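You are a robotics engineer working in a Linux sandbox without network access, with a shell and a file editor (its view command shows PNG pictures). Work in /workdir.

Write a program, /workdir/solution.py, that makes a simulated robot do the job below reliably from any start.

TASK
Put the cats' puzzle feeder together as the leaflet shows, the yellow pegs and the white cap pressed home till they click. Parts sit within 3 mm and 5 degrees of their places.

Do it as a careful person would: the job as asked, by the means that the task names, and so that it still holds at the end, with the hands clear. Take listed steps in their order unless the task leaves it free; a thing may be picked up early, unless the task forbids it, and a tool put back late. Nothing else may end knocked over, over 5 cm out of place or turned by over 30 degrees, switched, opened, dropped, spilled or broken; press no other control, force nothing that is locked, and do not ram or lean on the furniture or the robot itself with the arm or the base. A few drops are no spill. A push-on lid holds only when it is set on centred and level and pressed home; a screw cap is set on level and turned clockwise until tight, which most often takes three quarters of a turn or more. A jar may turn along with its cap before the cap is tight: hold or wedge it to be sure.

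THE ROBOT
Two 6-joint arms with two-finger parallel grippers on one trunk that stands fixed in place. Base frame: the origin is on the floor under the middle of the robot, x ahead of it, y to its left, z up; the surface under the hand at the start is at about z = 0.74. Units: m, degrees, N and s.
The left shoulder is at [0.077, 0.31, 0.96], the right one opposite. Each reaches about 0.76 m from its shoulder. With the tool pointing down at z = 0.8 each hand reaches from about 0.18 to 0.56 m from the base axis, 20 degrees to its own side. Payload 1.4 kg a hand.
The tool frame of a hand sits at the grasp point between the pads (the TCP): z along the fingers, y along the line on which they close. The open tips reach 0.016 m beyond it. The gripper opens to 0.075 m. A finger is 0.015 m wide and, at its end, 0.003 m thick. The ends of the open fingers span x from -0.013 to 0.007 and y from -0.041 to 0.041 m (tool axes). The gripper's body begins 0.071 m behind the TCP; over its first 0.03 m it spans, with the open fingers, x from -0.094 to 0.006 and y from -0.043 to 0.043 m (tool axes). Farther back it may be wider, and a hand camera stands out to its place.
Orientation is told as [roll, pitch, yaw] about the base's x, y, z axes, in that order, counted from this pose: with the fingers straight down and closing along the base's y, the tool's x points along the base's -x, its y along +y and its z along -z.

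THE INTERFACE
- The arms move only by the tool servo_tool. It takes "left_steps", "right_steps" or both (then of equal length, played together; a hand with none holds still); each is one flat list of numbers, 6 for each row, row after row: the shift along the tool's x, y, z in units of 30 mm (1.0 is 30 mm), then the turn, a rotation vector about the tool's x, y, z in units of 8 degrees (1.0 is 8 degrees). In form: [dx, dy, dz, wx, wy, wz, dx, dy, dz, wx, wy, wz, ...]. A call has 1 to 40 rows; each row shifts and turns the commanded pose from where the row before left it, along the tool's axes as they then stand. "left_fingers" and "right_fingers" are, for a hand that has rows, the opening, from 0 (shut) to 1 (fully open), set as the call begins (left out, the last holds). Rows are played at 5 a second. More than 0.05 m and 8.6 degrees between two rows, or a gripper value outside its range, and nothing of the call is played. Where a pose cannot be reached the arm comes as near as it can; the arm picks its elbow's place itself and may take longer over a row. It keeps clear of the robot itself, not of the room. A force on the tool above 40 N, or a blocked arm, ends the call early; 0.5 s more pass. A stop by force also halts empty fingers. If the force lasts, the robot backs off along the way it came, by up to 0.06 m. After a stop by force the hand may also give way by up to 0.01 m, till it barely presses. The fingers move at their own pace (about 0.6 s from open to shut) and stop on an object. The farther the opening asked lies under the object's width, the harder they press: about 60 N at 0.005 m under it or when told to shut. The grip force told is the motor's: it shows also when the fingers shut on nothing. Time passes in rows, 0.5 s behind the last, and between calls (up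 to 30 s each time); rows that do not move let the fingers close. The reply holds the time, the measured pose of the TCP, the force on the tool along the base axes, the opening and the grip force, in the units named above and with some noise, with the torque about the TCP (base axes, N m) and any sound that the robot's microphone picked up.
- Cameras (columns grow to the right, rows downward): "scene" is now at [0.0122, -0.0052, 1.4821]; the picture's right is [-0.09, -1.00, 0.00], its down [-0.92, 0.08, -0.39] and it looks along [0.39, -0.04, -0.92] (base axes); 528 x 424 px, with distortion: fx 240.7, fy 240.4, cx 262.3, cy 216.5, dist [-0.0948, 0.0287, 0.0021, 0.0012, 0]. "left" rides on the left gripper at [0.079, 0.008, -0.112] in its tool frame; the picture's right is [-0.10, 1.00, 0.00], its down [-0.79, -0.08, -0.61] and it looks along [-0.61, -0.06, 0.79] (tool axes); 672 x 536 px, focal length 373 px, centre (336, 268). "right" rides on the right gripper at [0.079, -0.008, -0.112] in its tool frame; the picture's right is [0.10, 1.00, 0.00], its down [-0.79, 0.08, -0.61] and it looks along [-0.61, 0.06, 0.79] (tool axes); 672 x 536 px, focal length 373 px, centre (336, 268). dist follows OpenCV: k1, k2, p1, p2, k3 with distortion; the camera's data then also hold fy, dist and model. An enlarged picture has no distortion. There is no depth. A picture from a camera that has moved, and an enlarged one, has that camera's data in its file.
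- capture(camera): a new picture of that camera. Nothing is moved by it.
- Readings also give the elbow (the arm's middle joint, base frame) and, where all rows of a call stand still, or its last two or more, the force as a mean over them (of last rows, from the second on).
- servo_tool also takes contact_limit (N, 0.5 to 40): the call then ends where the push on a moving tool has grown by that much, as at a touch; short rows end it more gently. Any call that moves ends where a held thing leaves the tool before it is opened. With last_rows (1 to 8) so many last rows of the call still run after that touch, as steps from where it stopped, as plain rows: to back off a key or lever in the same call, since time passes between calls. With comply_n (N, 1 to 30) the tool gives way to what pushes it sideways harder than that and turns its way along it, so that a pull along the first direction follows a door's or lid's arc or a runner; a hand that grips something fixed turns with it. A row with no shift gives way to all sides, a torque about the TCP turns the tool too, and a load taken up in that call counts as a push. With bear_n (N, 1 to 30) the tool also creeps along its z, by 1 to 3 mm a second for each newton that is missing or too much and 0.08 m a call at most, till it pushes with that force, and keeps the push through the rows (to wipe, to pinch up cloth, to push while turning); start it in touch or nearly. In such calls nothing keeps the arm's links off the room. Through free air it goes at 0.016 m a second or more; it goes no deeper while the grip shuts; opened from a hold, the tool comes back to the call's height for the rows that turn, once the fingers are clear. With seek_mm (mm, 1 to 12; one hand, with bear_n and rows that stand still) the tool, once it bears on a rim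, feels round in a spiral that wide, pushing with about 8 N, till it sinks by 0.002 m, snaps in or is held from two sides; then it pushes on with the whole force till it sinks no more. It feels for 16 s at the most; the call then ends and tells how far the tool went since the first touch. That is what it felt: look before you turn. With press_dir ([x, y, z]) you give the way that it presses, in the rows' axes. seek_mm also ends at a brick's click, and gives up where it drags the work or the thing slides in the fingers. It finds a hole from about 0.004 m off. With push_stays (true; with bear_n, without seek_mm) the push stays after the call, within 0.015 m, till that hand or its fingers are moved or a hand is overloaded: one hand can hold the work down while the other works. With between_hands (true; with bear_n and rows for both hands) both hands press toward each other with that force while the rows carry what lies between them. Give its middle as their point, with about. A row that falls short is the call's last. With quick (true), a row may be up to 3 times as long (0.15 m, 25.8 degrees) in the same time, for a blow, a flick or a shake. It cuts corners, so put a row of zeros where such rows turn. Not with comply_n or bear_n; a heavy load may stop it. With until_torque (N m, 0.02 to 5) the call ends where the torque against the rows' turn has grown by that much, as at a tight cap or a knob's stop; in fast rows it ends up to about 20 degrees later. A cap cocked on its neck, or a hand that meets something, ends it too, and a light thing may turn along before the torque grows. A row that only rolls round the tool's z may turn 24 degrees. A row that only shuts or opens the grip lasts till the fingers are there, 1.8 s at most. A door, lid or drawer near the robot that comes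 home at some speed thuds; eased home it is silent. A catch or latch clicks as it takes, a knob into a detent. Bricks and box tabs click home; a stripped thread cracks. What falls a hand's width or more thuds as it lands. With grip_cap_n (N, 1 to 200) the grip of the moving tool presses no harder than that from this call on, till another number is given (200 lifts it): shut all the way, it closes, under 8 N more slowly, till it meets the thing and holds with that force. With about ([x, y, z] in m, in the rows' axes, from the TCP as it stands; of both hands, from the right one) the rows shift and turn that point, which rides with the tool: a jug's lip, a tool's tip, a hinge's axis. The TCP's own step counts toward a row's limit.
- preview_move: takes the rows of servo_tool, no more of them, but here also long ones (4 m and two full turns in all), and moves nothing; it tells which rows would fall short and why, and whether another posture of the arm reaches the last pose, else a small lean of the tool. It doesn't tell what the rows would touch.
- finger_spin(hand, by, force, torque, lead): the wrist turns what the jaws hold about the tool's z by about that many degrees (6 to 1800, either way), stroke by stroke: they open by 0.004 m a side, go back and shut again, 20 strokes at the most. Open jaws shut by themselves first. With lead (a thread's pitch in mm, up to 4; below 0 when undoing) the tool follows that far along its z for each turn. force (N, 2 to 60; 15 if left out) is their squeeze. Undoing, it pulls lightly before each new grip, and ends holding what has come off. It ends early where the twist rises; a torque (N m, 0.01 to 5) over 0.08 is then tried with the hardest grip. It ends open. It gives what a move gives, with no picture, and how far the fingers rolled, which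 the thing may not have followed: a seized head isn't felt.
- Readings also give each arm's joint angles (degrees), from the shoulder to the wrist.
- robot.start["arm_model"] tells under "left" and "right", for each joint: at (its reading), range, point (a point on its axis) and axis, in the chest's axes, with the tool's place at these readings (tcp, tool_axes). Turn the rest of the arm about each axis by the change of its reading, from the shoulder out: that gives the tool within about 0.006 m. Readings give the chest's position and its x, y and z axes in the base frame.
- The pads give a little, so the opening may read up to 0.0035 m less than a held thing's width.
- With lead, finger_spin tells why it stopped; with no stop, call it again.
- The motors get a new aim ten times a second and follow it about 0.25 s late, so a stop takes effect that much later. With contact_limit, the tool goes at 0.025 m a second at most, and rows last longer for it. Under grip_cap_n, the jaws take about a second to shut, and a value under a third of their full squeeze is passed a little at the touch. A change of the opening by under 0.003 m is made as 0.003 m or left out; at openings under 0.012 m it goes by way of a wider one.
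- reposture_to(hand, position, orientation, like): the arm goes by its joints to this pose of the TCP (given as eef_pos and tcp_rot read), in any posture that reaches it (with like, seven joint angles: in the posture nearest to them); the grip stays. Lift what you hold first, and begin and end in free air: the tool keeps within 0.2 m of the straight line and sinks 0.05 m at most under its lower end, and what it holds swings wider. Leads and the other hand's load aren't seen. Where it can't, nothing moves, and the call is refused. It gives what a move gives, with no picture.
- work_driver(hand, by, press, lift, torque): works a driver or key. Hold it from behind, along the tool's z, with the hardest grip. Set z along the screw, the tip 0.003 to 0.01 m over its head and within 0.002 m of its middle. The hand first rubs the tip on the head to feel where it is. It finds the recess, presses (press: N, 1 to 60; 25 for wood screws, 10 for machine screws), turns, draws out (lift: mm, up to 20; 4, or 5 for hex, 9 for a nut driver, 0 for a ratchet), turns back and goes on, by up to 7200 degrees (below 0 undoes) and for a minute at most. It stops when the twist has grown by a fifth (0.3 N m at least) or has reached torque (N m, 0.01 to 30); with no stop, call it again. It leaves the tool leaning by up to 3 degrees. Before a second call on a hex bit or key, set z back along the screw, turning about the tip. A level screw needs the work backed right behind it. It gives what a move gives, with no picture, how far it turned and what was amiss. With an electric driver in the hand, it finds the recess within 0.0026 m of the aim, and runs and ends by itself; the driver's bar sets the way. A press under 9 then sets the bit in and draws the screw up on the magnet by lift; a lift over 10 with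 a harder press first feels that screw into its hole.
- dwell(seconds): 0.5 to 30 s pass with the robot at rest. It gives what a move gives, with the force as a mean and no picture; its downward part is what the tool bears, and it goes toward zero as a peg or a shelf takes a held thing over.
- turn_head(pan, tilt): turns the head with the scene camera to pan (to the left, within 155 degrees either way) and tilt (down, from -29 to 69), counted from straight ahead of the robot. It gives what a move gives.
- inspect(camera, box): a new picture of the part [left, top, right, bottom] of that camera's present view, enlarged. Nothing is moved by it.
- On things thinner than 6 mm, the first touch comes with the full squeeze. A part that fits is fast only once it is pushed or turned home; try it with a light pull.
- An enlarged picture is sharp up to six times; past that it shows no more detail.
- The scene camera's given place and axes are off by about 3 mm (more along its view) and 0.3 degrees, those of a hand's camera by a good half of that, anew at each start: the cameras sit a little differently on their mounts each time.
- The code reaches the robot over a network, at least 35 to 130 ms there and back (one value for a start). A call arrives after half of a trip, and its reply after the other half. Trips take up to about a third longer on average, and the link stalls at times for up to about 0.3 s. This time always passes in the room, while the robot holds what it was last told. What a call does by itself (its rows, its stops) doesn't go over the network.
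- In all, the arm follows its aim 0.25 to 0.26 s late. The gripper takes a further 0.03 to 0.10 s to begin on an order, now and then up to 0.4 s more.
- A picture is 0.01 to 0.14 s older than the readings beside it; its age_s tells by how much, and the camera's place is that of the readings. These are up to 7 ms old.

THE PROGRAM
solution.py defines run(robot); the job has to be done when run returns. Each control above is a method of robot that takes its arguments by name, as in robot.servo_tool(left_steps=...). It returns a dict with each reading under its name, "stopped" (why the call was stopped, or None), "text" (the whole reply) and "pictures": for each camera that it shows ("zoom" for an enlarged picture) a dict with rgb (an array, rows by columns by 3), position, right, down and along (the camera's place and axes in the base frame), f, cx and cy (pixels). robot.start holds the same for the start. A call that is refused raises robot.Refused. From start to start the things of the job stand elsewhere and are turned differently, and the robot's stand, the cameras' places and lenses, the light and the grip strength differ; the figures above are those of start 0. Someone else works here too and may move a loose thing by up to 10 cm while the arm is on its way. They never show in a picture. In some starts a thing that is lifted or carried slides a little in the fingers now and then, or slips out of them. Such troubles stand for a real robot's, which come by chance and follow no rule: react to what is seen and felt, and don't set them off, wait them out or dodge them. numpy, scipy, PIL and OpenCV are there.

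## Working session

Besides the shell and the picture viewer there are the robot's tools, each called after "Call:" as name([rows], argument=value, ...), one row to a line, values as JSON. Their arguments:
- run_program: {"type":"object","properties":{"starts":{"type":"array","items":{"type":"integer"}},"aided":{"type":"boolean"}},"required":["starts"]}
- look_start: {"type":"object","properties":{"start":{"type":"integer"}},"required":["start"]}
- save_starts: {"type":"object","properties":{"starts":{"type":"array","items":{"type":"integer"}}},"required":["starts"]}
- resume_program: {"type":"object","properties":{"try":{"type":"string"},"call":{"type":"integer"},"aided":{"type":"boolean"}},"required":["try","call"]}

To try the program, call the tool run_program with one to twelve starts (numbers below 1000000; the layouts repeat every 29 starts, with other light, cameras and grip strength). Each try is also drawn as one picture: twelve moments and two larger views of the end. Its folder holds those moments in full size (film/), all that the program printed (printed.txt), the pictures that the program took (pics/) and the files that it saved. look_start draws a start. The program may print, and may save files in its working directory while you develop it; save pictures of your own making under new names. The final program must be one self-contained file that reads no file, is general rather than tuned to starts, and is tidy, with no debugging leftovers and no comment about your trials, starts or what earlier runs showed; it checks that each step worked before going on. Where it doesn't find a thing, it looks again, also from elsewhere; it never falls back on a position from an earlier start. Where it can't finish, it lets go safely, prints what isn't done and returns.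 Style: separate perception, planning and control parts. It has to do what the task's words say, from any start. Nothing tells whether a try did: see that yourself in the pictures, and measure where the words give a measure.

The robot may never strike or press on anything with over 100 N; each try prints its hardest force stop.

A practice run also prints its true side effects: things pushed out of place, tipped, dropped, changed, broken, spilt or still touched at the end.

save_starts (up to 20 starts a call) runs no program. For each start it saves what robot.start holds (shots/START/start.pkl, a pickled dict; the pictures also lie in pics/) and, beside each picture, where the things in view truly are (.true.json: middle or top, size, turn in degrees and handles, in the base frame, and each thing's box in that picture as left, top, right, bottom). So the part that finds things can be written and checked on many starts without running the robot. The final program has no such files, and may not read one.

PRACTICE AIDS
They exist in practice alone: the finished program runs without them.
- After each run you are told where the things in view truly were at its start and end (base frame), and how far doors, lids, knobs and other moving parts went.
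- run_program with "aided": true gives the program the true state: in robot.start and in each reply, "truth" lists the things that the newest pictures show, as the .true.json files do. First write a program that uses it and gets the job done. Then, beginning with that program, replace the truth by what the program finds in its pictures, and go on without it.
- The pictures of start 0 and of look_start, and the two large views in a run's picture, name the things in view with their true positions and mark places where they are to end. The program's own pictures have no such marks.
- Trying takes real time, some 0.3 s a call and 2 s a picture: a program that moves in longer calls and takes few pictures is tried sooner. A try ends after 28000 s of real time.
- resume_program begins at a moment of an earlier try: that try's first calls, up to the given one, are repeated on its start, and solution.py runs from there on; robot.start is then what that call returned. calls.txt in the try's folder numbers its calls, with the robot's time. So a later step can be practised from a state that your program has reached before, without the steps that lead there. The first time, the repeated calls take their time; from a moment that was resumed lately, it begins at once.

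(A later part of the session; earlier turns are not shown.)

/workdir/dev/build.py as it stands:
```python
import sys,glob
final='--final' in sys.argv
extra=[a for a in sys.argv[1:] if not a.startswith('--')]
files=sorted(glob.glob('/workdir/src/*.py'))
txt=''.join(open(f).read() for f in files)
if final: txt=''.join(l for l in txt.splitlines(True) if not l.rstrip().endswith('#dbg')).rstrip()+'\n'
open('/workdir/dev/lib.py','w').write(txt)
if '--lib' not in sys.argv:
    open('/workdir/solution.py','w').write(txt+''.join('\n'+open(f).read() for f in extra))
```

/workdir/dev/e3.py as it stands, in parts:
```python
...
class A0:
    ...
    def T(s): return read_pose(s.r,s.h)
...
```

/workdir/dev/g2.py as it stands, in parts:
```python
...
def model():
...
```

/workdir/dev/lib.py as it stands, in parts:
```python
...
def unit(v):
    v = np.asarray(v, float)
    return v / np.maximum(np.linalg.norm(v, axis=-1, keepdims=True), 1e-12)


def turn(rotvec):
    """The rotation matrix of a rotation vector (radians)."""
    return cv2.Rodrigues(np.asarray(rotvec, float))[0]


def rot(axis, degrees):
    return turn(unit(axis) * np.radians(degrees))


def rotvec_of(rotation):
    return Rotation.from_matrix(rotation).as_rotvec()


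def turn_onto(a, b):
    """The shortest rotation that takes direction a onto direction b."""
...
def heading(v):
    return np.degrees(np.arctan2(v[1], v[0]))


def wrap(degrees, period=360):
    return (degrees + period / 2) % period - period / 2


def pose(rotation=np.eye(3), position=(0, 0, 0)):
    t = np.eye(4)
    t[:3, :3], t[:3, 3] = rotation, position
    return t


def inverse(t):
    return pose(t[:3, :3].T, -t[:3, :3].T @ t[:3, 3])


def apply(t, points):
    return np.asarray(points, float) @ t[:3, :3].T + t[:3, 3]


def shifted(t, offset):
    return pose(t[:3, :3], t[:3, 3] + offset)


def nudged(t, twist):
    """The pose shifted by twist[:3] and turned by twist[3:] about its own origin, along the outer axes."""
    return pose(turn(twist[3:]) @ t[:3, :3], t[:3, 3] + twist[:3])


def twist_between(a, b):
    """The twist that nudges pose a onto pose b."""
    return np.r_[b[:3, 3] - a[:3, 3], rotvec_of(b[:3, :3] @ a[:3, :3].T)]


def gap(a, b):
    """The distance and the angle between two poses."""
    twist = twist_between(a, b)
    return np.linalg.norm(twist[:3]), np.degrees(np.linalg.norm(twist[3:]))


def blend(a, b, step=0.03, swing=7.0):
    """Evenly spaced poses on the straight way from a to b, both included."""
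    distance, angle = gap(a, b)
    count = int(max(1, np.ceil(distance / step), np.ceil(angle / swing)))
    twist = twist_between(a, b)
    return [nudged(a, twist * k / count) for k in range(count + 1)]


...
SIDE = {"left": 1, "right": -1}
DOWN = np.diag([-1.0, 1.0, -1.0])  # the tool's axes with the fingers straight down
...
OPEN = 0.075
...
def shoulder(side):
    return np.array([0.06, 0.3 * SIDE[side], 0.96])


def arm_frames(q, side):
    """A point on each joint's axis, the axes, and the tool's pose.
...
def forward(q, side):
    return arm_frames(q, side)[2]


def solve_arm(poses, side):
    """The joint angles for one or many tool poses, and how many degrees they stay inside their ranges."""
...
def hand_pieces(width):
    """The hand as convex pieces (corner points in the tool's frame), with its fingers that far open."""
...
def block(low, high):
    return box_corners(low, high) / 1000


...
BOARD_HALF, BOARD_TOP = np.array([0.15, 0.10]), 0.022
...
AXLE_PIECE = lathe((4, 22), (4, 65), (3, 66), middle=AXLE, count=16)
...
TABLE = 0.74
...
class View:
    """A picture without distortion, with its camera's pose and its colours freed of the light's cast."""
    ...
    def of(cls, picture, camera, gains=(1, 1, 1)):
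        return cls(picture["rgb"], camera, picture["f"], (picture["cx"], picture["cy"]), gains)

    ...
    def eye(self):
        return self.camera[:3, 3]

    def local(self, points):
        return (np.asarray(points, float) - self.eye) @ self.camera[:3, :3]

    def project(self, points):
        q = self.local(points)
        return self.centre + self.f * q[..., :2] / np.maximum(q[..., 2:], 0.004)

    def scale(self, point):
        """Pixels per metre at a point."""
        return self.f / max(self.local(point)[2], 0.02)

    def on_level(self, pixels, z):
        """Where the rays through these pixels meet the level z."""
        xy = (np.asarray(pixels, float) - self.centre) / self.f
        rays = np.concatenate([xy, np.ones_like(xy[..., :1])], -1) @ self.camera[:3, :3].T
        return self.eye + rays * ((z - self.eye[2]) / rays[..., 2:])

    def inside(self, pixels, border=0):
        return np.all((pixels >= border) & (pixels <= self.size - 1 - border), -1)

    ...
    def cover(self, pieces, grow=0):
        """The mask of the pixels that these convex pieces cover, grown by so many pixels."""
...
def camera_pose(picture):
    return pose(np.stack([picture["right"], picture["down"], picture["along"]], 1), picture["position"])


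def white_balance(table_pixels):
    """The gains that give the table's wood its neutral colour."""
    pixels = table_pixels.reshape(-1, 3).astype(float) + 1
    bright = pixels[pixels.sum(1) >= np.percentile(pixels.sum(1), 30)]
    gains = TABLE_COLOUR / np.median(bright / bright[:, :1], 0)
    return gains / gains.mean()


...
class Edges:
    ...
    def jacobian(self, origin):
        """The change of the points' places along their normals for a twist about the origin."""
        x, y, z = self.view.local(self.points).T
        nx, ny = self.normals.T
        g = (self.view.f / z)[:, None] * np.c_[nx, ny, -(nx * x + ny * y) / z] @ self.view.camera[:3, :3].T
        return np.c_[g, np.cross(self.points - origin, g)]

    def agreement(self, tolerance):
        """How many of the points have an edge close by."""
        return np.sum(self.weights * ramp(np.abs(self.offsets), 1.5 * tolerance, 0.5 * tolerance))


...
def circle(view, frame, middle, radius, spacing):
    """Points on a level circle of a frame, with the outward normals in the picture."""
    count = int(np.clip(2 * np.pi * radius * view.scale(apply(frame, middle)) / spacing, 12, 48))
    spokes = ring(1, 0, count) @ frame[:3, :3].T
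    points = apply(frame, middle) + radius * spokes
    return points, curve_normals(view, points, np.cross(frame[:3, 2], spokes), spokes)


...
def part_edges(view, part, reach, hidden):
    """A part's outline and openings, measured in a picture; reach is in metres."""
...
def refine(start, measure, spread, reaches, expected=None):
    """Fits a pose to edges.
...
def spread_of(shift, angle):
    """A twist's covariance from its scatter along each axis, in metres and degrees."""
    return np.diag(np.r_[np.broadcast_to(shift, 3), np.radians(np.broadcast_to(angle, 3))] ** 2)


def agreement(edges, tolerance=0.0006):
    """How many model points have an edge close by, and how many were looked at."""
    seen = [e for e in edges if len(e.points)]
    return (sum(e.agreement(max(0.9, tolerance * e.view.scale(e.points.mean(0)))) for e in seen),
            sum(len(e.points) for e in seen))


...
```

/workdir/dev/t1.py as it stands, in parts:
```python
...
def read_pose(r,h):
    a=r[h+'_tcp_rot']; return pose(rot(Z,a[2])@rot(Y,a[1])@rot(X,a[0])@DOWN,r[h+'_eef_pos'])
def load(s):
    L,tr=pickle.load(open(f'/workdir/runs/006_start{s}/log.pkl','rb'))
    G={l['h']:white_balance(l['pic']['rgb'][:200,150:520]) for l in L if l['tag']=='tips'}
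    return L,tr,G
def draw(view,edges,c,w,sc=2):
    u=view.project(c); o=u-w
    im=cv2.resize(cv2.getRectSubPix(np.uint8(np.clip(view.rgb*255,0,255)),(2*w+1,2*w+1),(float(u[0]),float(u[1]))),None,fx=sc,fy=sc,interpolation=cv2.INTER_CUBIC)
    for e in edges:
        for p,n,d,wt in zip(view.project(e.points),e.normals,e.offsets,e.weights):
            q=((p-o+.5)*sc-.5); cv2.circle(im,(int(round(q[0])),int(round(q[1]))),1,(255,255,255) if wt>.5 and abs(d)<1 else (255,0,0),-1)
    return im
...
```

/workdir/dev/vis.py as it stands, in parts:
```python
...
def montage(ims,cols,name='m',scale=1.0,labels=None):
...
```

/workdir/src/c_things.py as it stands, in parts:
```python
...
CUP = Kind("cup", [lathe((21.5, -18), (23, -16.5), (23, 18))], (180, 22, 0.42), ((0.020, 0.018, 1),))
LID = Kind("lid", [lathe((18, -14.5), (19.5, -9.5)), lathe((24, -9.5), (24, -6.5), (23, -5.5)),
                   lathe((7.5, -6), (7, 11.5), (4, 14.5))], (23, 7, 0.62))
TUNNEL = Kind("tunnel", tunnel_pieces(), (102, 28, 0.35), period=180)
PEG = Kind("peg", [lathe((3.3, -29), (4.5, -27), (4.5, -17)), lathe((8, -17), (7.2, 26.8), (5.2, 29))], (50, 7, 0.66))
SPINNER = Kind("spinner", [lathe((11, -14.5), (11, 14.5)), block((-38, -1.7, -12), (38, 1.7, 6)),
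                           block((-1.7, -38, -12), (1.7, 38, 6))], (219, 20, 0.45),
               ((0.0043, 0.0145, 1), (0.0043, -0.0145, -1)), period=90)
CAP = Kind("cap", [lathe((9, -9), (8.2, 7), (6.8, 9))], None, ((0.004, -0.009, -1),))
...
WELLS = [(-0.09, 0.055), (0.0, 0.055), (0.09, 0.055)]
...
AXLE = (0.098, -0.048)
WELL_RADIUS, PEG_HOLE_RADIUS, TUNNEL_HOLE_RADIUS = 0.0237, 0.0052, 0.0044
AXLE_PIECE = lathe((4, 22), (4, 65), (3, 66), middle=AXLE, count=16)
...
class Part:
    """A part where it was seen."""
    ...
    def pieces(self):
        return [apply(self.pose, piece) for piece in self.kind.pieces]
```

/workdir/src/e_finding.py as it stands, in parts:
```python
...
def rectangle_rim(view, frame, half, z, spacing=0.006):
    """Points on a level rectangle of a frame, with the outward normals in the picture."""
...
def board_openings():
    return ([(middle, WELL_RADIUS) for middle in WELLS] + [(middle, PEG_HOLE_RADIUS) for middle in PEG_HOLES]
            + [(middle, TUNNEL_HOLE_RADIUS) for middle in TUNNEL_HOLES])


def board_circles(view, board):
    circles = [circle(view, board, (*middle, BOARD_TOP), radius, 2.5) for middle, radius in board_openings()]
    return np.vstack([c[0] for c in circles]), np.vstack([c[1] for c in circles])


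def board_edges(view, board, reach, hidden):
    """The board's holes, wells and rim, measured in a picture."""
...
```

```bash
cd /workdir && cat > src/f_armmodel.py <<'E'
# ======================================================================================================================
# Perception: where the hand truly is
# ======================================================================================================================

def cross_matrix(v):
    return np.cross(v, np.eye(3)).T


def about(origin, other):
    """The matrix that turns a twist about one origin into the same motion as a twist about another."""
    return np.block([[np.eye(3), -cross_matrix(other - origin)], [np.zeros((3, 3)), np.eye(3)]])


class ArmModel:
    """Learns by how much a tool's true pose differs from what the motors tell (a Kalman filter).

    The unknowns are offsets of the joints, the tool and the arm's base, the joints' sag and play under the links'
    weight, and a remainder that holds only near the place where it was measured.
    """
    LASTING = np.r_[[0.04] * 6, [0.003] * 3, [0.02] * 3, [0.004] * 3, [0.02] * 3, 0.003, 0.003, 0.01, 0.01, [0.01] * 3]
    LOCAL = np.r_[[0.0015] * 3, [0.005] * 3]
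    LOCAL_REACH = 0.15

    def __init__(self, side):
        self.side = side
        self.state = np.zeros(len(self.LASTING) + 6)
        self.covariance = np.diag(np.r_[self.LASTING, self.LOCAL] ** 2)
        self.measured_at = np.eye(4)

    def design(self, read):
        """The tool's twist for each unknown."""
        points, axes, _ = arm_frames(solve_arm(read, self.side)[0], self.side)
        tcp = read[:3, 3]
        joints = np.c_[np.cross(axes, tcp - points), axes].T
        masses = np.array([1.4, 1.0, 0.45, 0.4, 0.6])
        middles = np.array([points[1:3].mean(0), points[2:4].mean(0), points[3], points[4], apply(read, (-0.04, 0, -0.11))])
        torques = np.array([np.cross(masses[j - 1:] @ (middles[j - 1:] - points[j]), -9.8 * Z) @ axes[j]
                            for j in range(1, 6)])
        return np.hstack([joints, np.kron(np.eye(2), read[:3, :3]), np.eye(6), joints[:, 1:5] * torques[:4],
                          joints[:, 3:] * np.tanh(torques[2:] / 0.05), np.eye(6)])

    def belief(self, read):
        """The state and its covariance at a pose; the remainder fades with the way from where it was measured."""
        distance, angle = gap(read, self.measured_at)
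        kept = np.exp(-(distance + 0.002 * angle) ** 2 / self.LOCAL_REACH ** 2 / 2 - 0.02)
        fading = np.r_[np.ones(len(self.LASTING)), [kept] * 6]
        fresh = np.diag(np.r_[0 * self.LASTING, (1 - kept ** 2) * self.LOCAL ** 2])
        return fading * self.state / np.r_[np.ones(len(self.LASTING)), [np.exp(-0.02)] * 6], \
            self.covariance * np.outer(fading, fading) + fresh

    def true(self, read):
        return nudged(read, self.design(read) @ self.belief(read)[0])

    def read(self, true):
        """What the motors tell when the tool is at that pose."""
        read = true
        for _ in range(3):
            read = nudged(read, twist_between(self.true(read), true))
        return read

    def spread(self, read, origin):
        """The covariance of the tool's twist about an origin."""
        design = about(read[:3, 3], origin) @ self.design(read)
        return design @ self.belief(read)[1] @ design.T

    def learn(self, read, expected, seen, spread, remaining):
        """Takes in that the hand's camera saw a thing elsewhere than expected.

        spread and remaining are the covariances of that difference before and after the fit.
        """
        state, covariance = self.belief(read)
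        design = about(read[:3, 3], seen[:3, 3]) @ self.design(read)
        gain = covariance @ design.T @ np.linalg.inv(spread)
        self.state = state - gain @ twist_between(expected, seen)
        self.covariance = covariance - gain @ (spread - remaining) @ gain.T
        self.measured_at = read


def slide_board(view, board, hidden, reach=64):
    """Turns the board about the camera to where its edges best meet the picture's."""
    brightness = np.log(cv2.GaussianBlur(view.rgb.sum(2), (0, 0), 2) + 0.05)
    yellowness = np.log(cv2.GaussianBlur((view.rgb[..., 0] + 0.02) / (view.rgb[..., 2] + 0.02), (0, 0), 2))
    slopes = [[np.pad(g * ~hidden, 2 * reach) for g in np.gradient(image)] for image in (brightness, -yellowness)]
    shifts = np.arange(-reach, reach + 1, 2)

    def swung(rotvec):
        return view.camera @ pose(turn(rotvec)) @ inverse(view.camera)
    best = (-np.inf, board)
    for roll, nearer in itertools.product(np.radians(np.arange(-8, 9, 2)), (-0.008, 0, 0.008)):
        guess = shifted(swung(roll * Z) @ board, nearer * view.camera[:3, 2])
        total = np.zeros((len(shifts), len(shifts)), np.float32)
        outlines = board_circles(view, guess, 8), rectangle_rim(view, guess, BOARD_HALF, BOARD_TOP, 0.008)
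        for (points, normals), (down, right) in zip(outlines, slopes):
            pixels = view.project(points)
            seen = view.inside(pixels, 1 - reach) & (view.local(points)[:, 2] > 0.03)
            for (x, y), (nx, ny) in zip(pixels[seen].astype(int) + reach, np.float32(normals[seen])):
                window = np.s_[y:y + 2 * reach + 1:2, x:x + 2 * reach + 1:2]
                total += np.clip(right[window] * nx + down[window] * ny, -0.05, 0.05)
        _, score, _, (x, y) = cv2.minMaxLoc(total)
        if score > best[0]:
            best = (score, swung(np.array([-shifts[y], shifts[x], 0]) / view.f) @ guess)
    return best[1]


E
python3 - <<'E'
import re
p='/workdir/src/e_finding.py'; s=open(p).read()
s=s.replace('''def board_circles(view, board):
    circles = [circle(view, board, (*middle, BOARD_TOP), radius, 2.5) for middle, radius in board_openings()]''','''def board_circles(view, board, spacing=2.5):
    circles = [circle(view, board, (*middle, BOARD_TOP), radius, spacing) for middle, radius in board_openings()]''')
open(p,'w').write(s)
E
cat > dev/t3.py <<'E'
from t1 import *
for s in (1,3,4,10):
    L,tr,G=load(s); T=[t for t in tr if t['name']=='puzzle board'][0]; B=pose(rot(Z,T['yaw']),[*T['centre'][:2],TABLE])
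    M={h:ArmModel(h) for h in SIDE}; ims=[]
    for l in L:
        if l['tag']!='puzzle board': continue
        h=l['h']; m=M[h]; read=read_pose(l['r'],h); t0=time.time()
        for it in range(2):
            true=m.true(read); v=View.of(l['pic'],true@inverse(read)@camera_pose(l['pic']),G[h])
            hid=v.cover([apply(true,p) for p in hand_pieces(OPEN)],8)
            S=m.spread(read,B[:3,3])+spread_of(.0003,.05)
            g=slide_board(v,B,hid) if it==0 else B
            P,C,E=refine(g,lambda b,r:board_edges(v,b,r,hid|v.cover([apply(b,AXLE_PIECE)],3)),S,(.005,.003,.002,.0012,.0008),B)
            m.learn(read,B,P,S,C)
            print(s,h,it,np.round(twist_between(B,P)*[1e3,1e3,1e3,57,57,57],1),[np.round(agreement([e])) for e in E],np.round(np.sqrt(np.diag(C))*[1e3,1e3,1e3,57,57,57],2),round(time.time()-t0,1))
        ims.append(draw(v,E,v.on_level((336,200),TABLE),260,1))
    if s==3: montage(ims,3)
E
python3 dev/build.py --lib; cd dev; python3 t3.py
```

```text
1 left 0 [-4.8  5.5  3.2  0.5  2.7 -0.1] [array([133., 177.]), array([36., 74.])] [0.14 0.11 0.26 0.17 0.14 0.08] 0.2
1 left 1 [ 1.3 -0.6  1.2 -0.2 -0.2  0.1] [array([133., 177.]), array([36., 74.])] [0.15 0.11 0.26 0.13 0.13 0.08] 0.2
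1 left 0 [ 0.5  2.6 -0.1  0.6  0.5  0.3] [array([157., 184.]), array([40., 84.])] [0.13 0.12 0.22 0.14 0.17 0.08] 0.1
1 left 1 [ 0.1  0.  -0.1  0.   0.   0. ] [array([156., 184.]), array([40., 84.])] [0.12 0.11 0.2  0.1  0.13 0.07] 0.2
1 left 0 [ 1.1  1.3  0.6  0.3  0.4 -0. ] [array([126., 187.]), array([42., 88.])] [0.1  0.12 0.18 0.18 0.13 0.06] 0.2
1 left 1 [ 0. -0. -0. -0.  0. -0.] [array([126., 187.]), array([42., 88.])] [0.09 0.11 0.16 0.13 0.1  0.05] 0.2
1 right 0 [ 3.9 18.2 12.4  2.4 -2.2 -1.8] [array([202., 222.]), array([41., 84.])] [0.13 0.15 0.18 0.11 0.13 0.09] 0.2
1 right 1 [ 0.2  0.  -1.   0.1  0.1 -0.3] [array([201., 222.]), array([41., 84.])] [0.12 0.13 0.17 0.09 0.1  0.07] 0.2
1 right 0 [-0.8  0.2 -0.1 -0.2 -0.6  0.1] [array([187., 204.]), array([40., 80.])] [0.08 0.11 0.24 0.15 0.18 0.07] 0.2
1 right 1 [ 0.1 -0.   0.1  0.  -0.  -0. ] [array([187., 204.]), array([40., 80.])] [0.08 0.11 0.21 0.12 0.14 0.06] 0.2
1 right 0 [ 1.6 -1.2 -0.1  0.2 -0.  -0.3] [array([170., 190.]), array([40., 82.])] [0.11 0.08 0.23 0.16 0.15 0.06] 0.1
1 right 1 [-0.   0.1 -0.1  0.  -0.  -0. ] [array([170., 190.]), array([40., 82.])] [0.11 0.08 0.21 0.12 0.11 0.05] 0.2
3 left 0 [-1.5 -1.5  8.9 -0.3  0.2  2.4] [array([166., 190.]), array([42., 85.])] [0.11 0.1  0.21 0.14 0.14 0.06] 0.2
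3 left 1 [ 0.  -0.3  0.3 -0.1  0.  -0. ] [array([166., 190.]), array([42., 85.])] [0.1  0.1  0.19 0.13 0.15 0.06] 0.2
3 left 0 [ 0.1  1.8 -1.3  0.3 -0.   0.2] [array([184., 207.]), array([41., 84.])] [0.11 0.1  0.19 0.1  0.16 0.06] 0.2
3 left 1 [-0.   0.1 -0.1 -0.   0.  -0. ] [array([185., 207.]), array([41., 84.])] [0.1  0.09 0.17  nan 0.12 0.05] 0.2
3 left 0 [-0.3 -1.4  2.1 -0.  -0.1 -0.1] [array([174., 200.]), array([42., 86.])] [0.08 0.11 0.18 0.14 0.14 0.05] 0.2
3 left 1 [ 0. -0.  0.  0. -0.  0.] [array([173., 200.]), array([42., 86.])] [0.08 0.1  0.17 0.11 0.11 0.04] 0.2
3 right 0 [-0.6 -6.1  7.6 -0.8  2.9 -0.8] [array([193., 223.]), array([35., 84.])] [0.12 0.13 0.23 0.12 0.16 0.08] 0.2
3 right 1 [ 2.9  1.9  3.1  0.5 -0.6 -0.2] [array([195., 223.]), array([35., 84.])] [0.13 0.12 0.2  0.13 0.13 0.08] 0.2
3 right 0 [-7.1 -7.8 -4.8 -0.6  1.6 -0. ] [array([159., 197.]), array([33., 71.])] [0.09 0.13 0.28 0.16 0.22 0.07] 0.2
3 right 1 [-0.7 -0.7 -0.1 -0.2  0.3 -0. ] [array([158., 196.]), array([33., 71.])] [0.08 0.13 0.28 0.14 0.17 0.06] 0.2
3 right 0 [-10.   -1.8  -2.4  -0.8   1.6  -0.1] [array([187., 213.]), array([46., 96.])] [0.1  0.09 0.22 0.12 0.17 0.06] 0.2
3 right 1 [-0.2  0.  -0.2 -0.  -0.  -0. ] [array([185., 213.]), array([45., 96.])] [0.07 0.08 0.09 0.09 0.08 0.05] 0.2
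4 left 0 [ 1.4 -5.9  4.1 -0.9 -0.1 -0.2] [array([147., 175.]), array([43., 88.])] [0.15 0.11 0.25 0.15 0.14 0.08] 0.2
4 left 1 [ 0.1 -0.2 -0.  -0.  -0.  -0. ] [array([146., 175.]), array([43., 88.])] [0.14 0.1  0.22 0.11 0.11 0.07] 0.2
4 left 0 [ 0.3  3.7 -0.6  0.1  0.   0.2] [array([188., 221.]), array([41., 83.])] [0.12 0.12 0.21 0.13 0.16 0.07] 0.2
4 left 1 [ 0.   0.1 -0.  -0.   0.  -0. ] [array([188., 221.]), array([41., 83.])] [0.11 0.11 0.19 0.14 0.12 0.06] 0.2
4 left 0 [-0.1  0.1  0.6  0.1 -0.   0.1] [array([161., 204.]), array([43., 86.])] [0.09 0.13 0.2  0.16 0.13 0.06] 0.2
4 left 1 [ 0.  -0.1 -0.1 -0.  -0.   0. ] [array([160., 204.]), array([42., 86.])] [0.08 0.11 0.18 0.12 0.1  0.05] 0.2
4 right 0 [ 0.4 13.  13.5  1.1 -2.4 -1.4] [array([226., 236.]), array([43., 88.])] [0.15 0.15 0.15 0.09 0.1  0.1 ] 0.2
4 right 1 [-0.2 -1.  -1.6 -0.1  0.2 -0.2] [array([226., 236.]), array([43., 88.])] [0.14 0.14 0.15 0.08 0.08 0.08] 0.2
4 right 0 [-1.4 -1.2 -0.1 -0.4 -0.5 -0.2] [array([182., 200.]), array([39., 80.])] [0.08 0.16 0.28 0.14 0.16 0.07] 0.2
4 right 1 [ 0.  -0.1  0.1 -0.  -0.  -0. ] [array([182., 200.]), array([39., 80.])] [0.08 0.14 0.22 0.1  0.12 0.06] 0.2
4 right 0 [ 1.5 -0.2 -0.6 -0.1 -0.1 -0.2] [array([168., 186.]), array([38., 87.])] [0.17 0.1  0.28 0.13 0.14 0.08] 0.2
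4 right 1 [-0.  0. -0. -0. -0. -0.] [array([167., 186.]), array([38., 87.])] [0.15 0.09 0.23 0.1  0.11 0.06] 0.2
10 left 0 [ 4.1  4.1  4.1  1.8  1.  -3.2] [array([158., 173.]), array([45., 91.])] [0.17 0.21 0.25 0.12 0.11 0.11] 0.1
10 left 1 [ 1.4  0.2  1.7 -0.2 -0.2  0.2] [array([158., 173.]), array([45., 91.])] [0.17 0.19 0.22 0.11 0.09 0.09] 0.2
10 left 0 [-1.9  3.9 -2.3  0.9  0.3  0.3] [array([159., 178.]), array([43., 87.])] [0.24 0.1  0.28 0.13 0.12 0.08] 0.2
10 left 1 [-0.   0.1  0.   0.   0.   0. ] [array([160., 178.]), array([43., 87.])] [0.27 0.11 0.33 0.12 0.1  0.07] 0.2
10 left 0 [ 2.  10.1 -0.5  0.4 -0.   0.1] [array([172., 186.]), array([37., 74.])] [0.1  0.15 0.25 0.17 0.12 0.08] 0.2
10 left 1 [ 0.1  0.1 -0.  -0.1  0.  -0. ] [array([171., 186.]), array([37., 74.])] [0.09 0.09 0.12 0.1  0.09 0.06] 0.2
10 right 0 [-0.6  3.7  1.6  0.2  0.3 -0. ] [array([153., 180.]), array([44., 91.])] [0.22 0.09 0.3  0.14 0.15 0.08] 0.2
10 right 1 [0.  0.1 0.  0.  0.  0. ] [array([152., 180.]), array([44., 91.])] [0.2  0.08 0.26 0.11 0.11 0.07] 0.2
10 right 0 [ 0.  -1.1  0.8 -0.2  0.1  0. ] [array([158., 184.]), array([44., 88.])] [0.09 0.1  0.17 0.18 0.1  0.05] 0.2
10 right 1 [-0.  0.  0. -0. -0.  0.] [array([157., 184.]), array([43., 87.])] [0.08 0.09 0.16 0.14 0.08 0.05] 0.2
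10 right 0 [-1.2 -1.1 -0.6  0.1  0.1 -0. ] [array([172., 207.]), array([42., 86.])] [0.11 0.11 0.29 0.17 0.16 0.07] 0.2
10 right 1 [-0. -0. -0.  0. -0.  0.] [array([172., 207.]), array([42., 86.])] [0.11 0.1  0.25 0.13 0.12 0.06] 0.2/workdir/dev/t3.py:15: RuntimeWarning: invalid value encountered in sqrt
  print(s,h,it,np.round(twist_between(B,P)*[1e3,1e3,1e3,57,57,57],1),[np.round(agreement([e])) for e in E],np.round(np.sqrt(np.diag(C))*[1e3,1e3,1e3,57,57,57],2),round(time.time()-t0,1))
```

View /workdir/v/m.png

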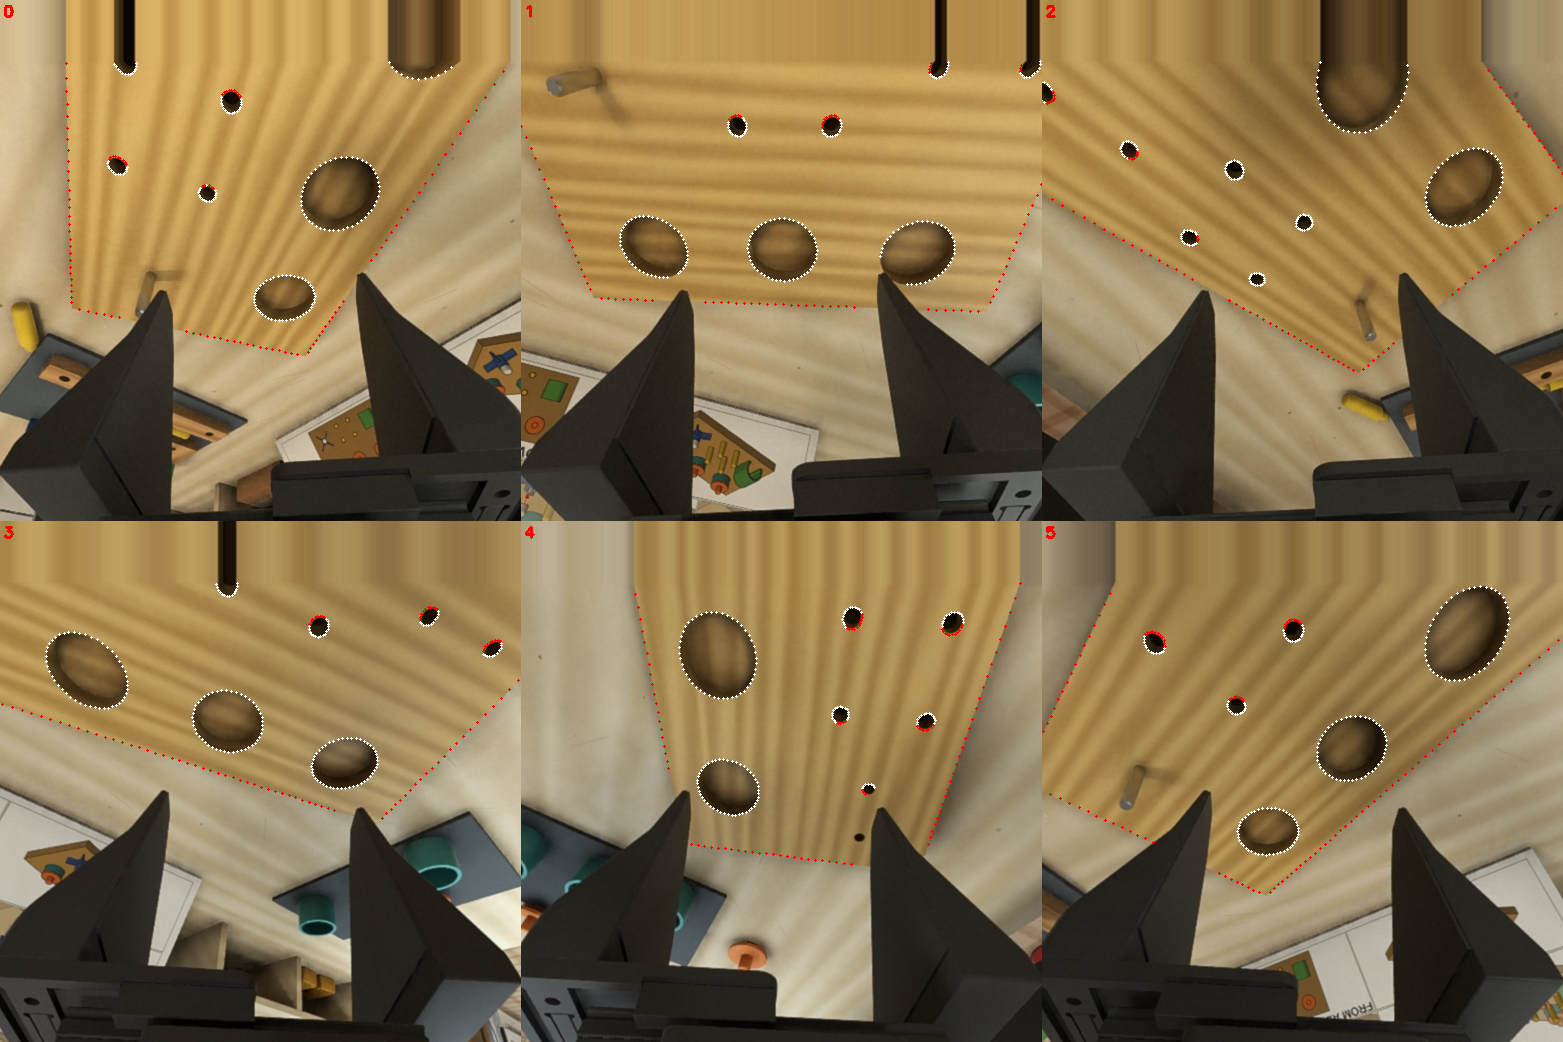

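```bash
cd /workdir && python3 - <<'E'
p='/workdir/src/f_armmodel.py'; s=open(p).read()
a=s.index('    def belief('); b=s.index('    def true(')
s=s[:a]+'''    def belief(self, read):
        """The state and its covariance at a pose; the remainder fades with the way from where it was measured."""
        distance, angle = gap(read, self.measured_at)
        kept = np.exp(-((distance + 0.002 * angle) / self.LOCAL_REACH) ** 2 / 2)
        fading = np.r_[np.ones(len(self.LASTING)), [kept] * 6]
        fresh = np.diag(np.r_[0 * self.LASTING, (1.08 - kept ** 2) * self.LOCAL ** 2])
        return fading * self.state, self.covariance * np.outer(fading, fading) + fresh

'''+s[b:]
a=s.index('        state, covariance = self.belief(read)\n        design'); b=s.index('        self.measured_at = read')
s=s[:a]+'''        state, covariance = self.belief(read)
        design, believed = self.design(read), self.true(read)
        implied = expected @ inverse(seen) @ believed
        change = about(read[:3, 3], expected[:3, 3])
        gain = covariance @ (change @ design).T @ np.linalg.inv(spread)
        self.state = state + gain @ change @ (twist_between(read, implied) - design @ state)
        self.covariance = covariance - gain @ (spread - remaining) @ gain.T
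'''+s[b:]
open(p,'w').write(s)
E
python3 dev/build.py --lib; cat > dev/t4.py <<'E'
from t1 import *
import lib
D=[]
for s in (1,2,3,4,7,10,13):
    L,tr,G=load(s); T=[t for t in tr if t['name']=='puzzle board'][0]; B=pose(rot(Z,T['yaw']),[*T['centre'][:2],TABLE])
    M={h:ArmModel(h) for h in SIDE}
    for l in L:
        if l['tag']!='puzzle board': continue
        h=l['h']; m=M[h]; read=read_pose(l['r'],h)
        true=m.true(read); v=View.of(l['pic'],true@inverse(read)@camera_pose(l['pic']),G[h])
        hid=v.cover([apply(true,p) for p in hand_pieces(OPEN)],8)
        S=m.spread(read,B[:3,3])+spread_of(.0003,.05)
        P,C,E=refine(slide_board(v,B,hid),lambda b,r:board_edges(v,b,r,hid|v.cover([apply(b,AXLE_PIECE)],3)),S,(.005,.003,.002,.0012,.0008),B)
        m.learn(read,B,P,S,C); r=gap(m.true(read)@inverse(true)@P,B)
        if r[0]>.0005: print(s,h,r)
        D.append((v,P,board_edges(v,P,.0012,hid|v.cover([apply(P,AXLE_PIECE)],3))))
op=board_openings(); N=len(op)*3+4; rows=[];rhs=[];W=[]
for i,(v,P,E) in enumerate(D):
    for k,e in enumerate(E):
        J=e.jacobian(P[:3,3]); loc=apply(inverse(P),e.points); g=J[:,:3]@P[:3,:3]
        A=np.zeros((len(J),N+6*len(D))); A[:,N+6*i:N+6*i+6]=J
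        for n,(p,gg) in enumerate(zip(loc,g)):
            if k==0:
                j=np.argmin([abs(np.linalg.norm(p[:2]-m)-r) for m,r in op]); A[n,3*j:3*j+2]=gg[:2]; A[n,3*j+2]=gg[:2]@unit(p[:2]-op[j][0])
            else:
                ax=int(abs(abs(p[1])-.1)<1e-6); A[n,N-4+2*ax+int(p[ax]<0)]=gg[ax]*np.sign(p[ax])
        rows.append(A); rhs.append(e.offsets); W.append(e.weights>.3)
A=np.vstack(rows); b=np.concatenate(rhs); w=np.concatenate(W)*1.
pr=np.r_[[1/.002**2]*(N-4),[1e10]*4,[1]*(6*len(D))]; x=np.zeros(A.shape[1])
for it in range(5):
    ww=w/(1+((b-A@x)/.7)**2); x=np.linalg.solve(A.T@(ww[:,None]*A)+np.diag(pr),A.T@(ww*b))
print(np.round(np.array([(*m,r) for m,r in op])*1000+x[:N-4].reshape(-1,3)*1000,2), np.median(abs((b-A@x)[w>0])))
E
cd dev; python3 t4.py
```

```text
[[-8.9990e+01  5.4990e+01  2.3710e+01]
 [ 2.0000e-02  5.5010e+01  2.3700e+01]
 [ 9.0010e+01  5.4980e+01  2.3690e+01]
 [-2.7970e+01 -2.2000e+01  4.7700e+00]
 [ 2.4030e+01 -2.2030e+01  4.7600e+00]
 [-2.7960e+01 -7.4040e+01  4.7500e+00]
 [ 2.4030e+01 -7.4040e+01  4.7500e+00]
 [-1.2151e+02 -4.8020e+01  3.9600e+00]
 [-7.8480e+01 -4.8030e+01  3.9500e+00]] 0.10879276757428605
```

```bash
cd /workdir && sed -i 's/= 0.0237, 0.0052, 0.0044/= 0.0237, 0.00475, 0.00395/' src/c_things.py && cat > dev/x0.py <<'E'
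# experiment helpers
LOG=[]
NAMES={'treat cup':CUP,'cup lid':LID,'paw tunnel':TUNNEL,'puzzle peg':PEG,'paddle spinner':SPINNER,'axle cap':CAP}
def read_pose(r,h):
    a=r[h+'_tcp_rot']; return pose(rot(Z,a[2])@rot(Y,a[1])@rot(X,a[0])@DOWN,r[h+'_eef_pos'])
def R1(x,n=1): return np.round(x,n).tolist()
class Arm:
    def __init__(s,robot,h): s.robot=robot; s.h=h; s.r=robot.start; s.model=ArmModel(h); s.gains=(1,1,1)
    @property
    def read(s): return read_pose(s.r,s.h)
    @property
    def T(s): return s.model.true(s.read)
    @property
    def width(s): return s.r[s.h+'_grip_width']
    @property
    def force(s): return np.array(s.r.get(s.h+'_mean force',s.r[s.h+'_force']))
    def say(s,tag):
        extra=[l for l in s.r['text'].split('\n') if not l.startswith(('left_','right_','chest','head','time')) and 'joints allow' not in l]
        print(tag,R1(s.T[:3,3]*1000),'F',R1(s.force),'w',s.width,'g',s.r[s.h+'_grip_force'],extra)
    def play(s,P,fingers=None,**kw):
        rows=[]
        for a,b in zip(P[:-1],P[1:]):
            D=inverse(a)@b; rows+=[float(v) for v in np.r_[D[:3,3]/.03,np.degrees(rotvec_of(D[:3,:3]))/8]]
        for i in range(0,len(rows),240):
            k={s.h+'_steps':rows[i:i+240]}
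            if fingers is not None: k[s.h+'_fingers']=float(fingers/OPEN)
            s.r=s.robot.servo_tool(**k,**kw)
            if s.r['stopped']: s.say('STOP'); break
    def still(s,n=1,fingers=None,**kw): s.play([np.eye(4)]*(n+1),fingers,**kw)
    def swing_q(s,q1,**kw):
        q0=solve_arm(s.read,s.h)[0]; n=1
        while True:
            P=[forward(q0+(q1-q0)*k/n,s.h) for k in range(n+1)]
            g=np.array([gap(a,b) for a,b in zip(P[:-1],P[1:])]).max(0)
            if g[0]<.035 and g[1]<8: break
            n+=1
        s.play(P,**kw)
    def swing(s,T,**kw): s.swing_q(solve_arm(s.model.read(T),s.h)[0],**kw)
    def go(s,T,step=.02,swing=7,**kw): s.play(blend(s.read,s.model.read(T),step,swing),**kw)
    def settle(s,T,tol=.0004,n=5):
        for i in range(n):
            d,a=gap(s.T,T)
            if d<tol and a<.4: break
            s.go(T)
        return i,round(gap(s.T,T)[0]*1000,2),round(gap(s.T,T)[1],2)
    def view(s,tag='',box=None):
        r=s.robot.inspect(camera=s.h,box=box) if box else s.robot.capture(camera=s.h)
        p=r['pictures']['zoom' if box else s.h]; s.truth=r.get('truth')
        LOG.append(dict(tag=tag,h=s.h,r={k:v for k,v in s.r.items() if k not in('pictures','truth')},pic=p,true=s.T,truth=s.truth,gains=s.gains))
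        return View.of(p,s.T@inverse(s.read)@camera_pose(p),s.gains)
    def zoom(s,v,point,radius,tag=''):
        u=v.project(point); h=max(radius*v.scale(point),45)
        return s.view(tag,[int(max(u[0]-h*1.25,0)),int(max(u[1]-h,0)),int(min(u[0]+h*1.25,672)),int(min(u[1]+h,536))])
    def fingers_mask(s,v): return v.cover([apply(s.T,p) for p in hand_pieces(s.width)],.02*v.f)
    def see_board(s,B,extra=(),slide=True):
        v=s.view('board'); hid=s.fingers_mask(v)|v.cover(list(extra),10)
        S=s.model.spread(s.read,B[:3,3])+spread_of(.0003,.05); old=s.T
        P,C,E=refine(slide_board(v,B,hid) if slide else B,lambda b,r:board_edges(v,b,r,hid|v.cover([apply(b,AXLE_PIECE)],3)),S,(.005,.003,.002,.0012,.0008),B)
        s.model.learn(s.read,B,P,S,C); print('  board',R1(twist_between(old,s.T)*[1e3,1e3,1e3,57,57,57]),R1(agreement(E),0))
        v.camera=s.T@inverse(old)@v.camera
        return v
    def see_part(s,part,shift=.006,angle=6,v=None,tag='part'):
        v=v or s.view(tag); hid=s.fingers_mask(v)
        P,C,E=refine(part.pose,lambda p,r:part_edges(v,Part(part.kind,p),r,hid),spread_of(shift,angle),[r for r in(.012,.008,.005) if r<2.1*shift]+[.003,.002,.001])
        z=s.zoom(v,P[:3,3],part.kind.radius*1.1,tag+'z'); hid=s.fingers_mask(z)
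        P,C,E=refine(P,lambda p,r:part_edges(z,Part(part.kind,p),r,hid),spread_of(shift,angle),(.002,.001,.0006),part.pose)
        LOG[-1]['fit']=(part.kind.name,P)
        print('  ',tag,part.kind.name,R1(twist_between(part.pose,P)*[1e3,1e3,1e3,57,57,57]),R1(agreement(E),0),R1(np.sqrt(np.diag(C))[:3]*1000,2))
        return Part(part.kind,P)
PARK={h:np.array([70*SIDE[h],0,95,75,0,0.]) for h in SIDE}
def tool(h,c,tilt,spin=0,yaw=None):
    head=heading(np.asarray(c)-shoulder(h))
    if yaw is not None: spin=wrap(yaw-head,180)
    return pose(rot(Z,head)@rot(Y,-tilt)@rot(Z,spin)@DOWN,c)
def reach(h,c,spin=0,yaw=None,least=0):
    for tilt in range(least,55,3):
        T=tool(h,c,tilt,spin,yaw)
        if solve_arm([T,shifted(T,[0,0,.06])],h)[1].min()>3: return T,tilt
    raise Exception('no reach')
def truth(robot,show=()):
    tr=robot.capture(camera='scene')['truth']
    B=[t for t in tr if t['name']=='puzzle board'][0]; B=pose(rot(Z,B['yaw']),[*B['centre'][:2],TABLE])
    for t in tr:
        if t['name'] in show and np.all(abs(apply(inverse(B),t['centre'])[:2])<.16): print('   T',t['name'],R1(apply(inverse(B),t['centre'])*1000),t['tilt'])
    return B,tr
def begin(robot,hands=SIDE):
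    A={h:Arm(robot,h) for h in SIDE}
    for h in SIDE: A[h].swing_q(PARK[h])
    robot.turn_head(pan=0,tilt=57)
    B,tr=truth(robot)
    for h in hands:
        a=A[h]
        a.swing(pose(rot(Z,20*SIDE[h])@rot(Y,-5)@DOWN,[.22,.27*SIDE[h],.93])); a.view('tips'); a.gains=white_balance(LOG[-1]['pic']['rgb'][:200,150:520])
        for spin in (-50,50,0):
            T,_=reach(h,B[:3,3]+[0,0,.13],spin); a.swing(T); a.see_board(B)
        if h=='left': a.swing_q(PARK[h])
    return A,B,tr
def up(T,d): return shifted(T,[0,0,d])
def run(robot):
    try: main(robot)
    except Exception: traceback.print_exc(file=sys.stdout)
    pickle.dump(LOG,open('log.pkl','wb'))
E
cat > dev/x1.py <<'E'
def descend(a,T,limit=6,step=.004,**kw):
    a.go(T,step=step,contact_limit=limit,**kw)
def pick(a,part,G,width,cap=None):
    """G: tool pose relative to part position (world orientation)"""
    pre=G@pose(position=[0,0,-.045]); a.swing(up(pre,.06),fingers=OPEN); a.go(pre); p=a.see_part(part)
    G=shifted(G,p.position-part.position)
    a.go(G@pose(position=[0,0,-.03]),fingers=width); print('  settle',a.settle(G@pose(position=[0,0,-.03]))); a.go(G,step=.008); print('  settle',a.settle(G))
    a.still(6,0.,**({'grip_cap_n':cap} if cap else {})); a.say('grip')
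    held=inverse(a.T)@p.pose
    a.go(up(a.T,.09)); a.say('lifted')
    return held
def place(a,kind,held,B,target,entry,seated,**kw):
    """target: part pose; entry: how far above the seat it starts to enter"""
    def tool_for(held,dz):
        P=a.T@held; best=None
        tgt=target
        if not kind.period:
            R=turn_onto(P[:3,2],Z)@P[:3,:3]
            c=[pose(rot(Z,y)@R,target[:3,3]) for y in range(-120,121,10)]
        else: c=[target@pose(rot(Z,y)) for y in range(0,360,kind.period)]
        Ts=[up(t@inverse(held),dz) for t in c]; q,m=solve_arm(Ts,a.h)
        return c[int(np.argmax(np.minimum(m,8)-.02*abs(q[:,5])))]
    tgt=tool_for(held,entry)
    a.swing(up(tgt@inverse(held),entry+.06)); a.go(up(tgt@inverse(held),entry+.012))
    for i in range(2):
        v=a.see_board(B,seated+Part(kind,a.T@held).pieces(),slide=i==0)
        held=inverse(a.T)@a.see_part(Part(kind,a.T@held),.002,3,v,'held').pose
        if not kind.period:
            P=a.T@held; tgt=pose(turn_onto(P[:3,2],Z)@P[:3,:3],target[:3,3])
        print('  settle',a.settle(up(tgt@inverse(held),entry+(.006 if i==0 else .003))))
    def state(tag):
        a.say(tag+' '+str(R1(((a.T@held)[:3,3]-target[:3,3])*1000)))
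    a.still(3); state('above')
    descend(a,up(tgt@inverse(held),-.012),**kw); state('down')
    return held,state
def main(robot):
    A,B,tr=begin(robot,['left']); a=A['left']
    cups=sorted([t for t in tr if t['name']=='treat cup'],key=lambda t:t['tilt']); lids=sorted([t for t in tr if t['name']=='cup lid'],key=lambda t:t['tilt'])
    w=min(WELLS,key=lambda w:np.linalg.norm(apply(B,(*w,0))-shoulder('left')))
    _,tilt=reach('left',apply(B,(*w,.045)))
    c=np.array(cups[0]['centre']); G,t=reach('left',c+[0,0,.008],least=tilt); print('tilt',tilt,t)
    held=pick(a,Part(CUP,pose(position=c)),G,.07)
    held,state=place(a,CUP,held,B,pose(position=apply(B,(*w,.028))),.012,[])
    a.still(3); state('rest'); a.still(4,.065); a.go(up(a.T,.08)); B,tr=truth(robot,['treat cup'])
    cup=min([t for t in tr if t['name']=='treat cup'],key=lambda t:np.linalg.norm(t['centre']-apply(B,(*w,0))))
    c=np.array(lids[0]['centre']); G,t=reach('left',c+[0,0,.012],least=tilt)
    held=pick(a,Part(LID,pose(position=c)),G,.04)
    held,state=place(a,LID,held,B,pose(position=np.r_[apply(B,(*w,0))[:2],cup['centre'][2]+.018+.0095]),.005,Part(CUP,pose(position=cup['centre'])).pieces())
    for n in (5,10,20):
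        a.still(5,bear_n=n,press_dir=R1(-a.read[2,:3],4)); state('bear%d'%n)
    a.still(4,.04); a.go(up(a.T,.08)); B,tr=truth(robot,['treat cup','cup lid'])
    w=max(WELLS,key=lambda v:(v!=w)-np.linalg.norm(apply(B,(*v,0))-shoulder('left')))
    T,_=reach('left',apply(B,(*w,.027))); a.swing(up(T,.08),fingers=.01); a.go(T); a.say('in well')
    a.go(shifted(T,[-.11,0,0]),step=.01); a.say('dragged'); a.go(shifted(a.T,[.008,0,0])); a.go(up(a.T,.1)); a.swing_q(PARK['left'])
E
python3 dev/build.py dev/x0.py dev/x1.py
```

```text
(no output)
```

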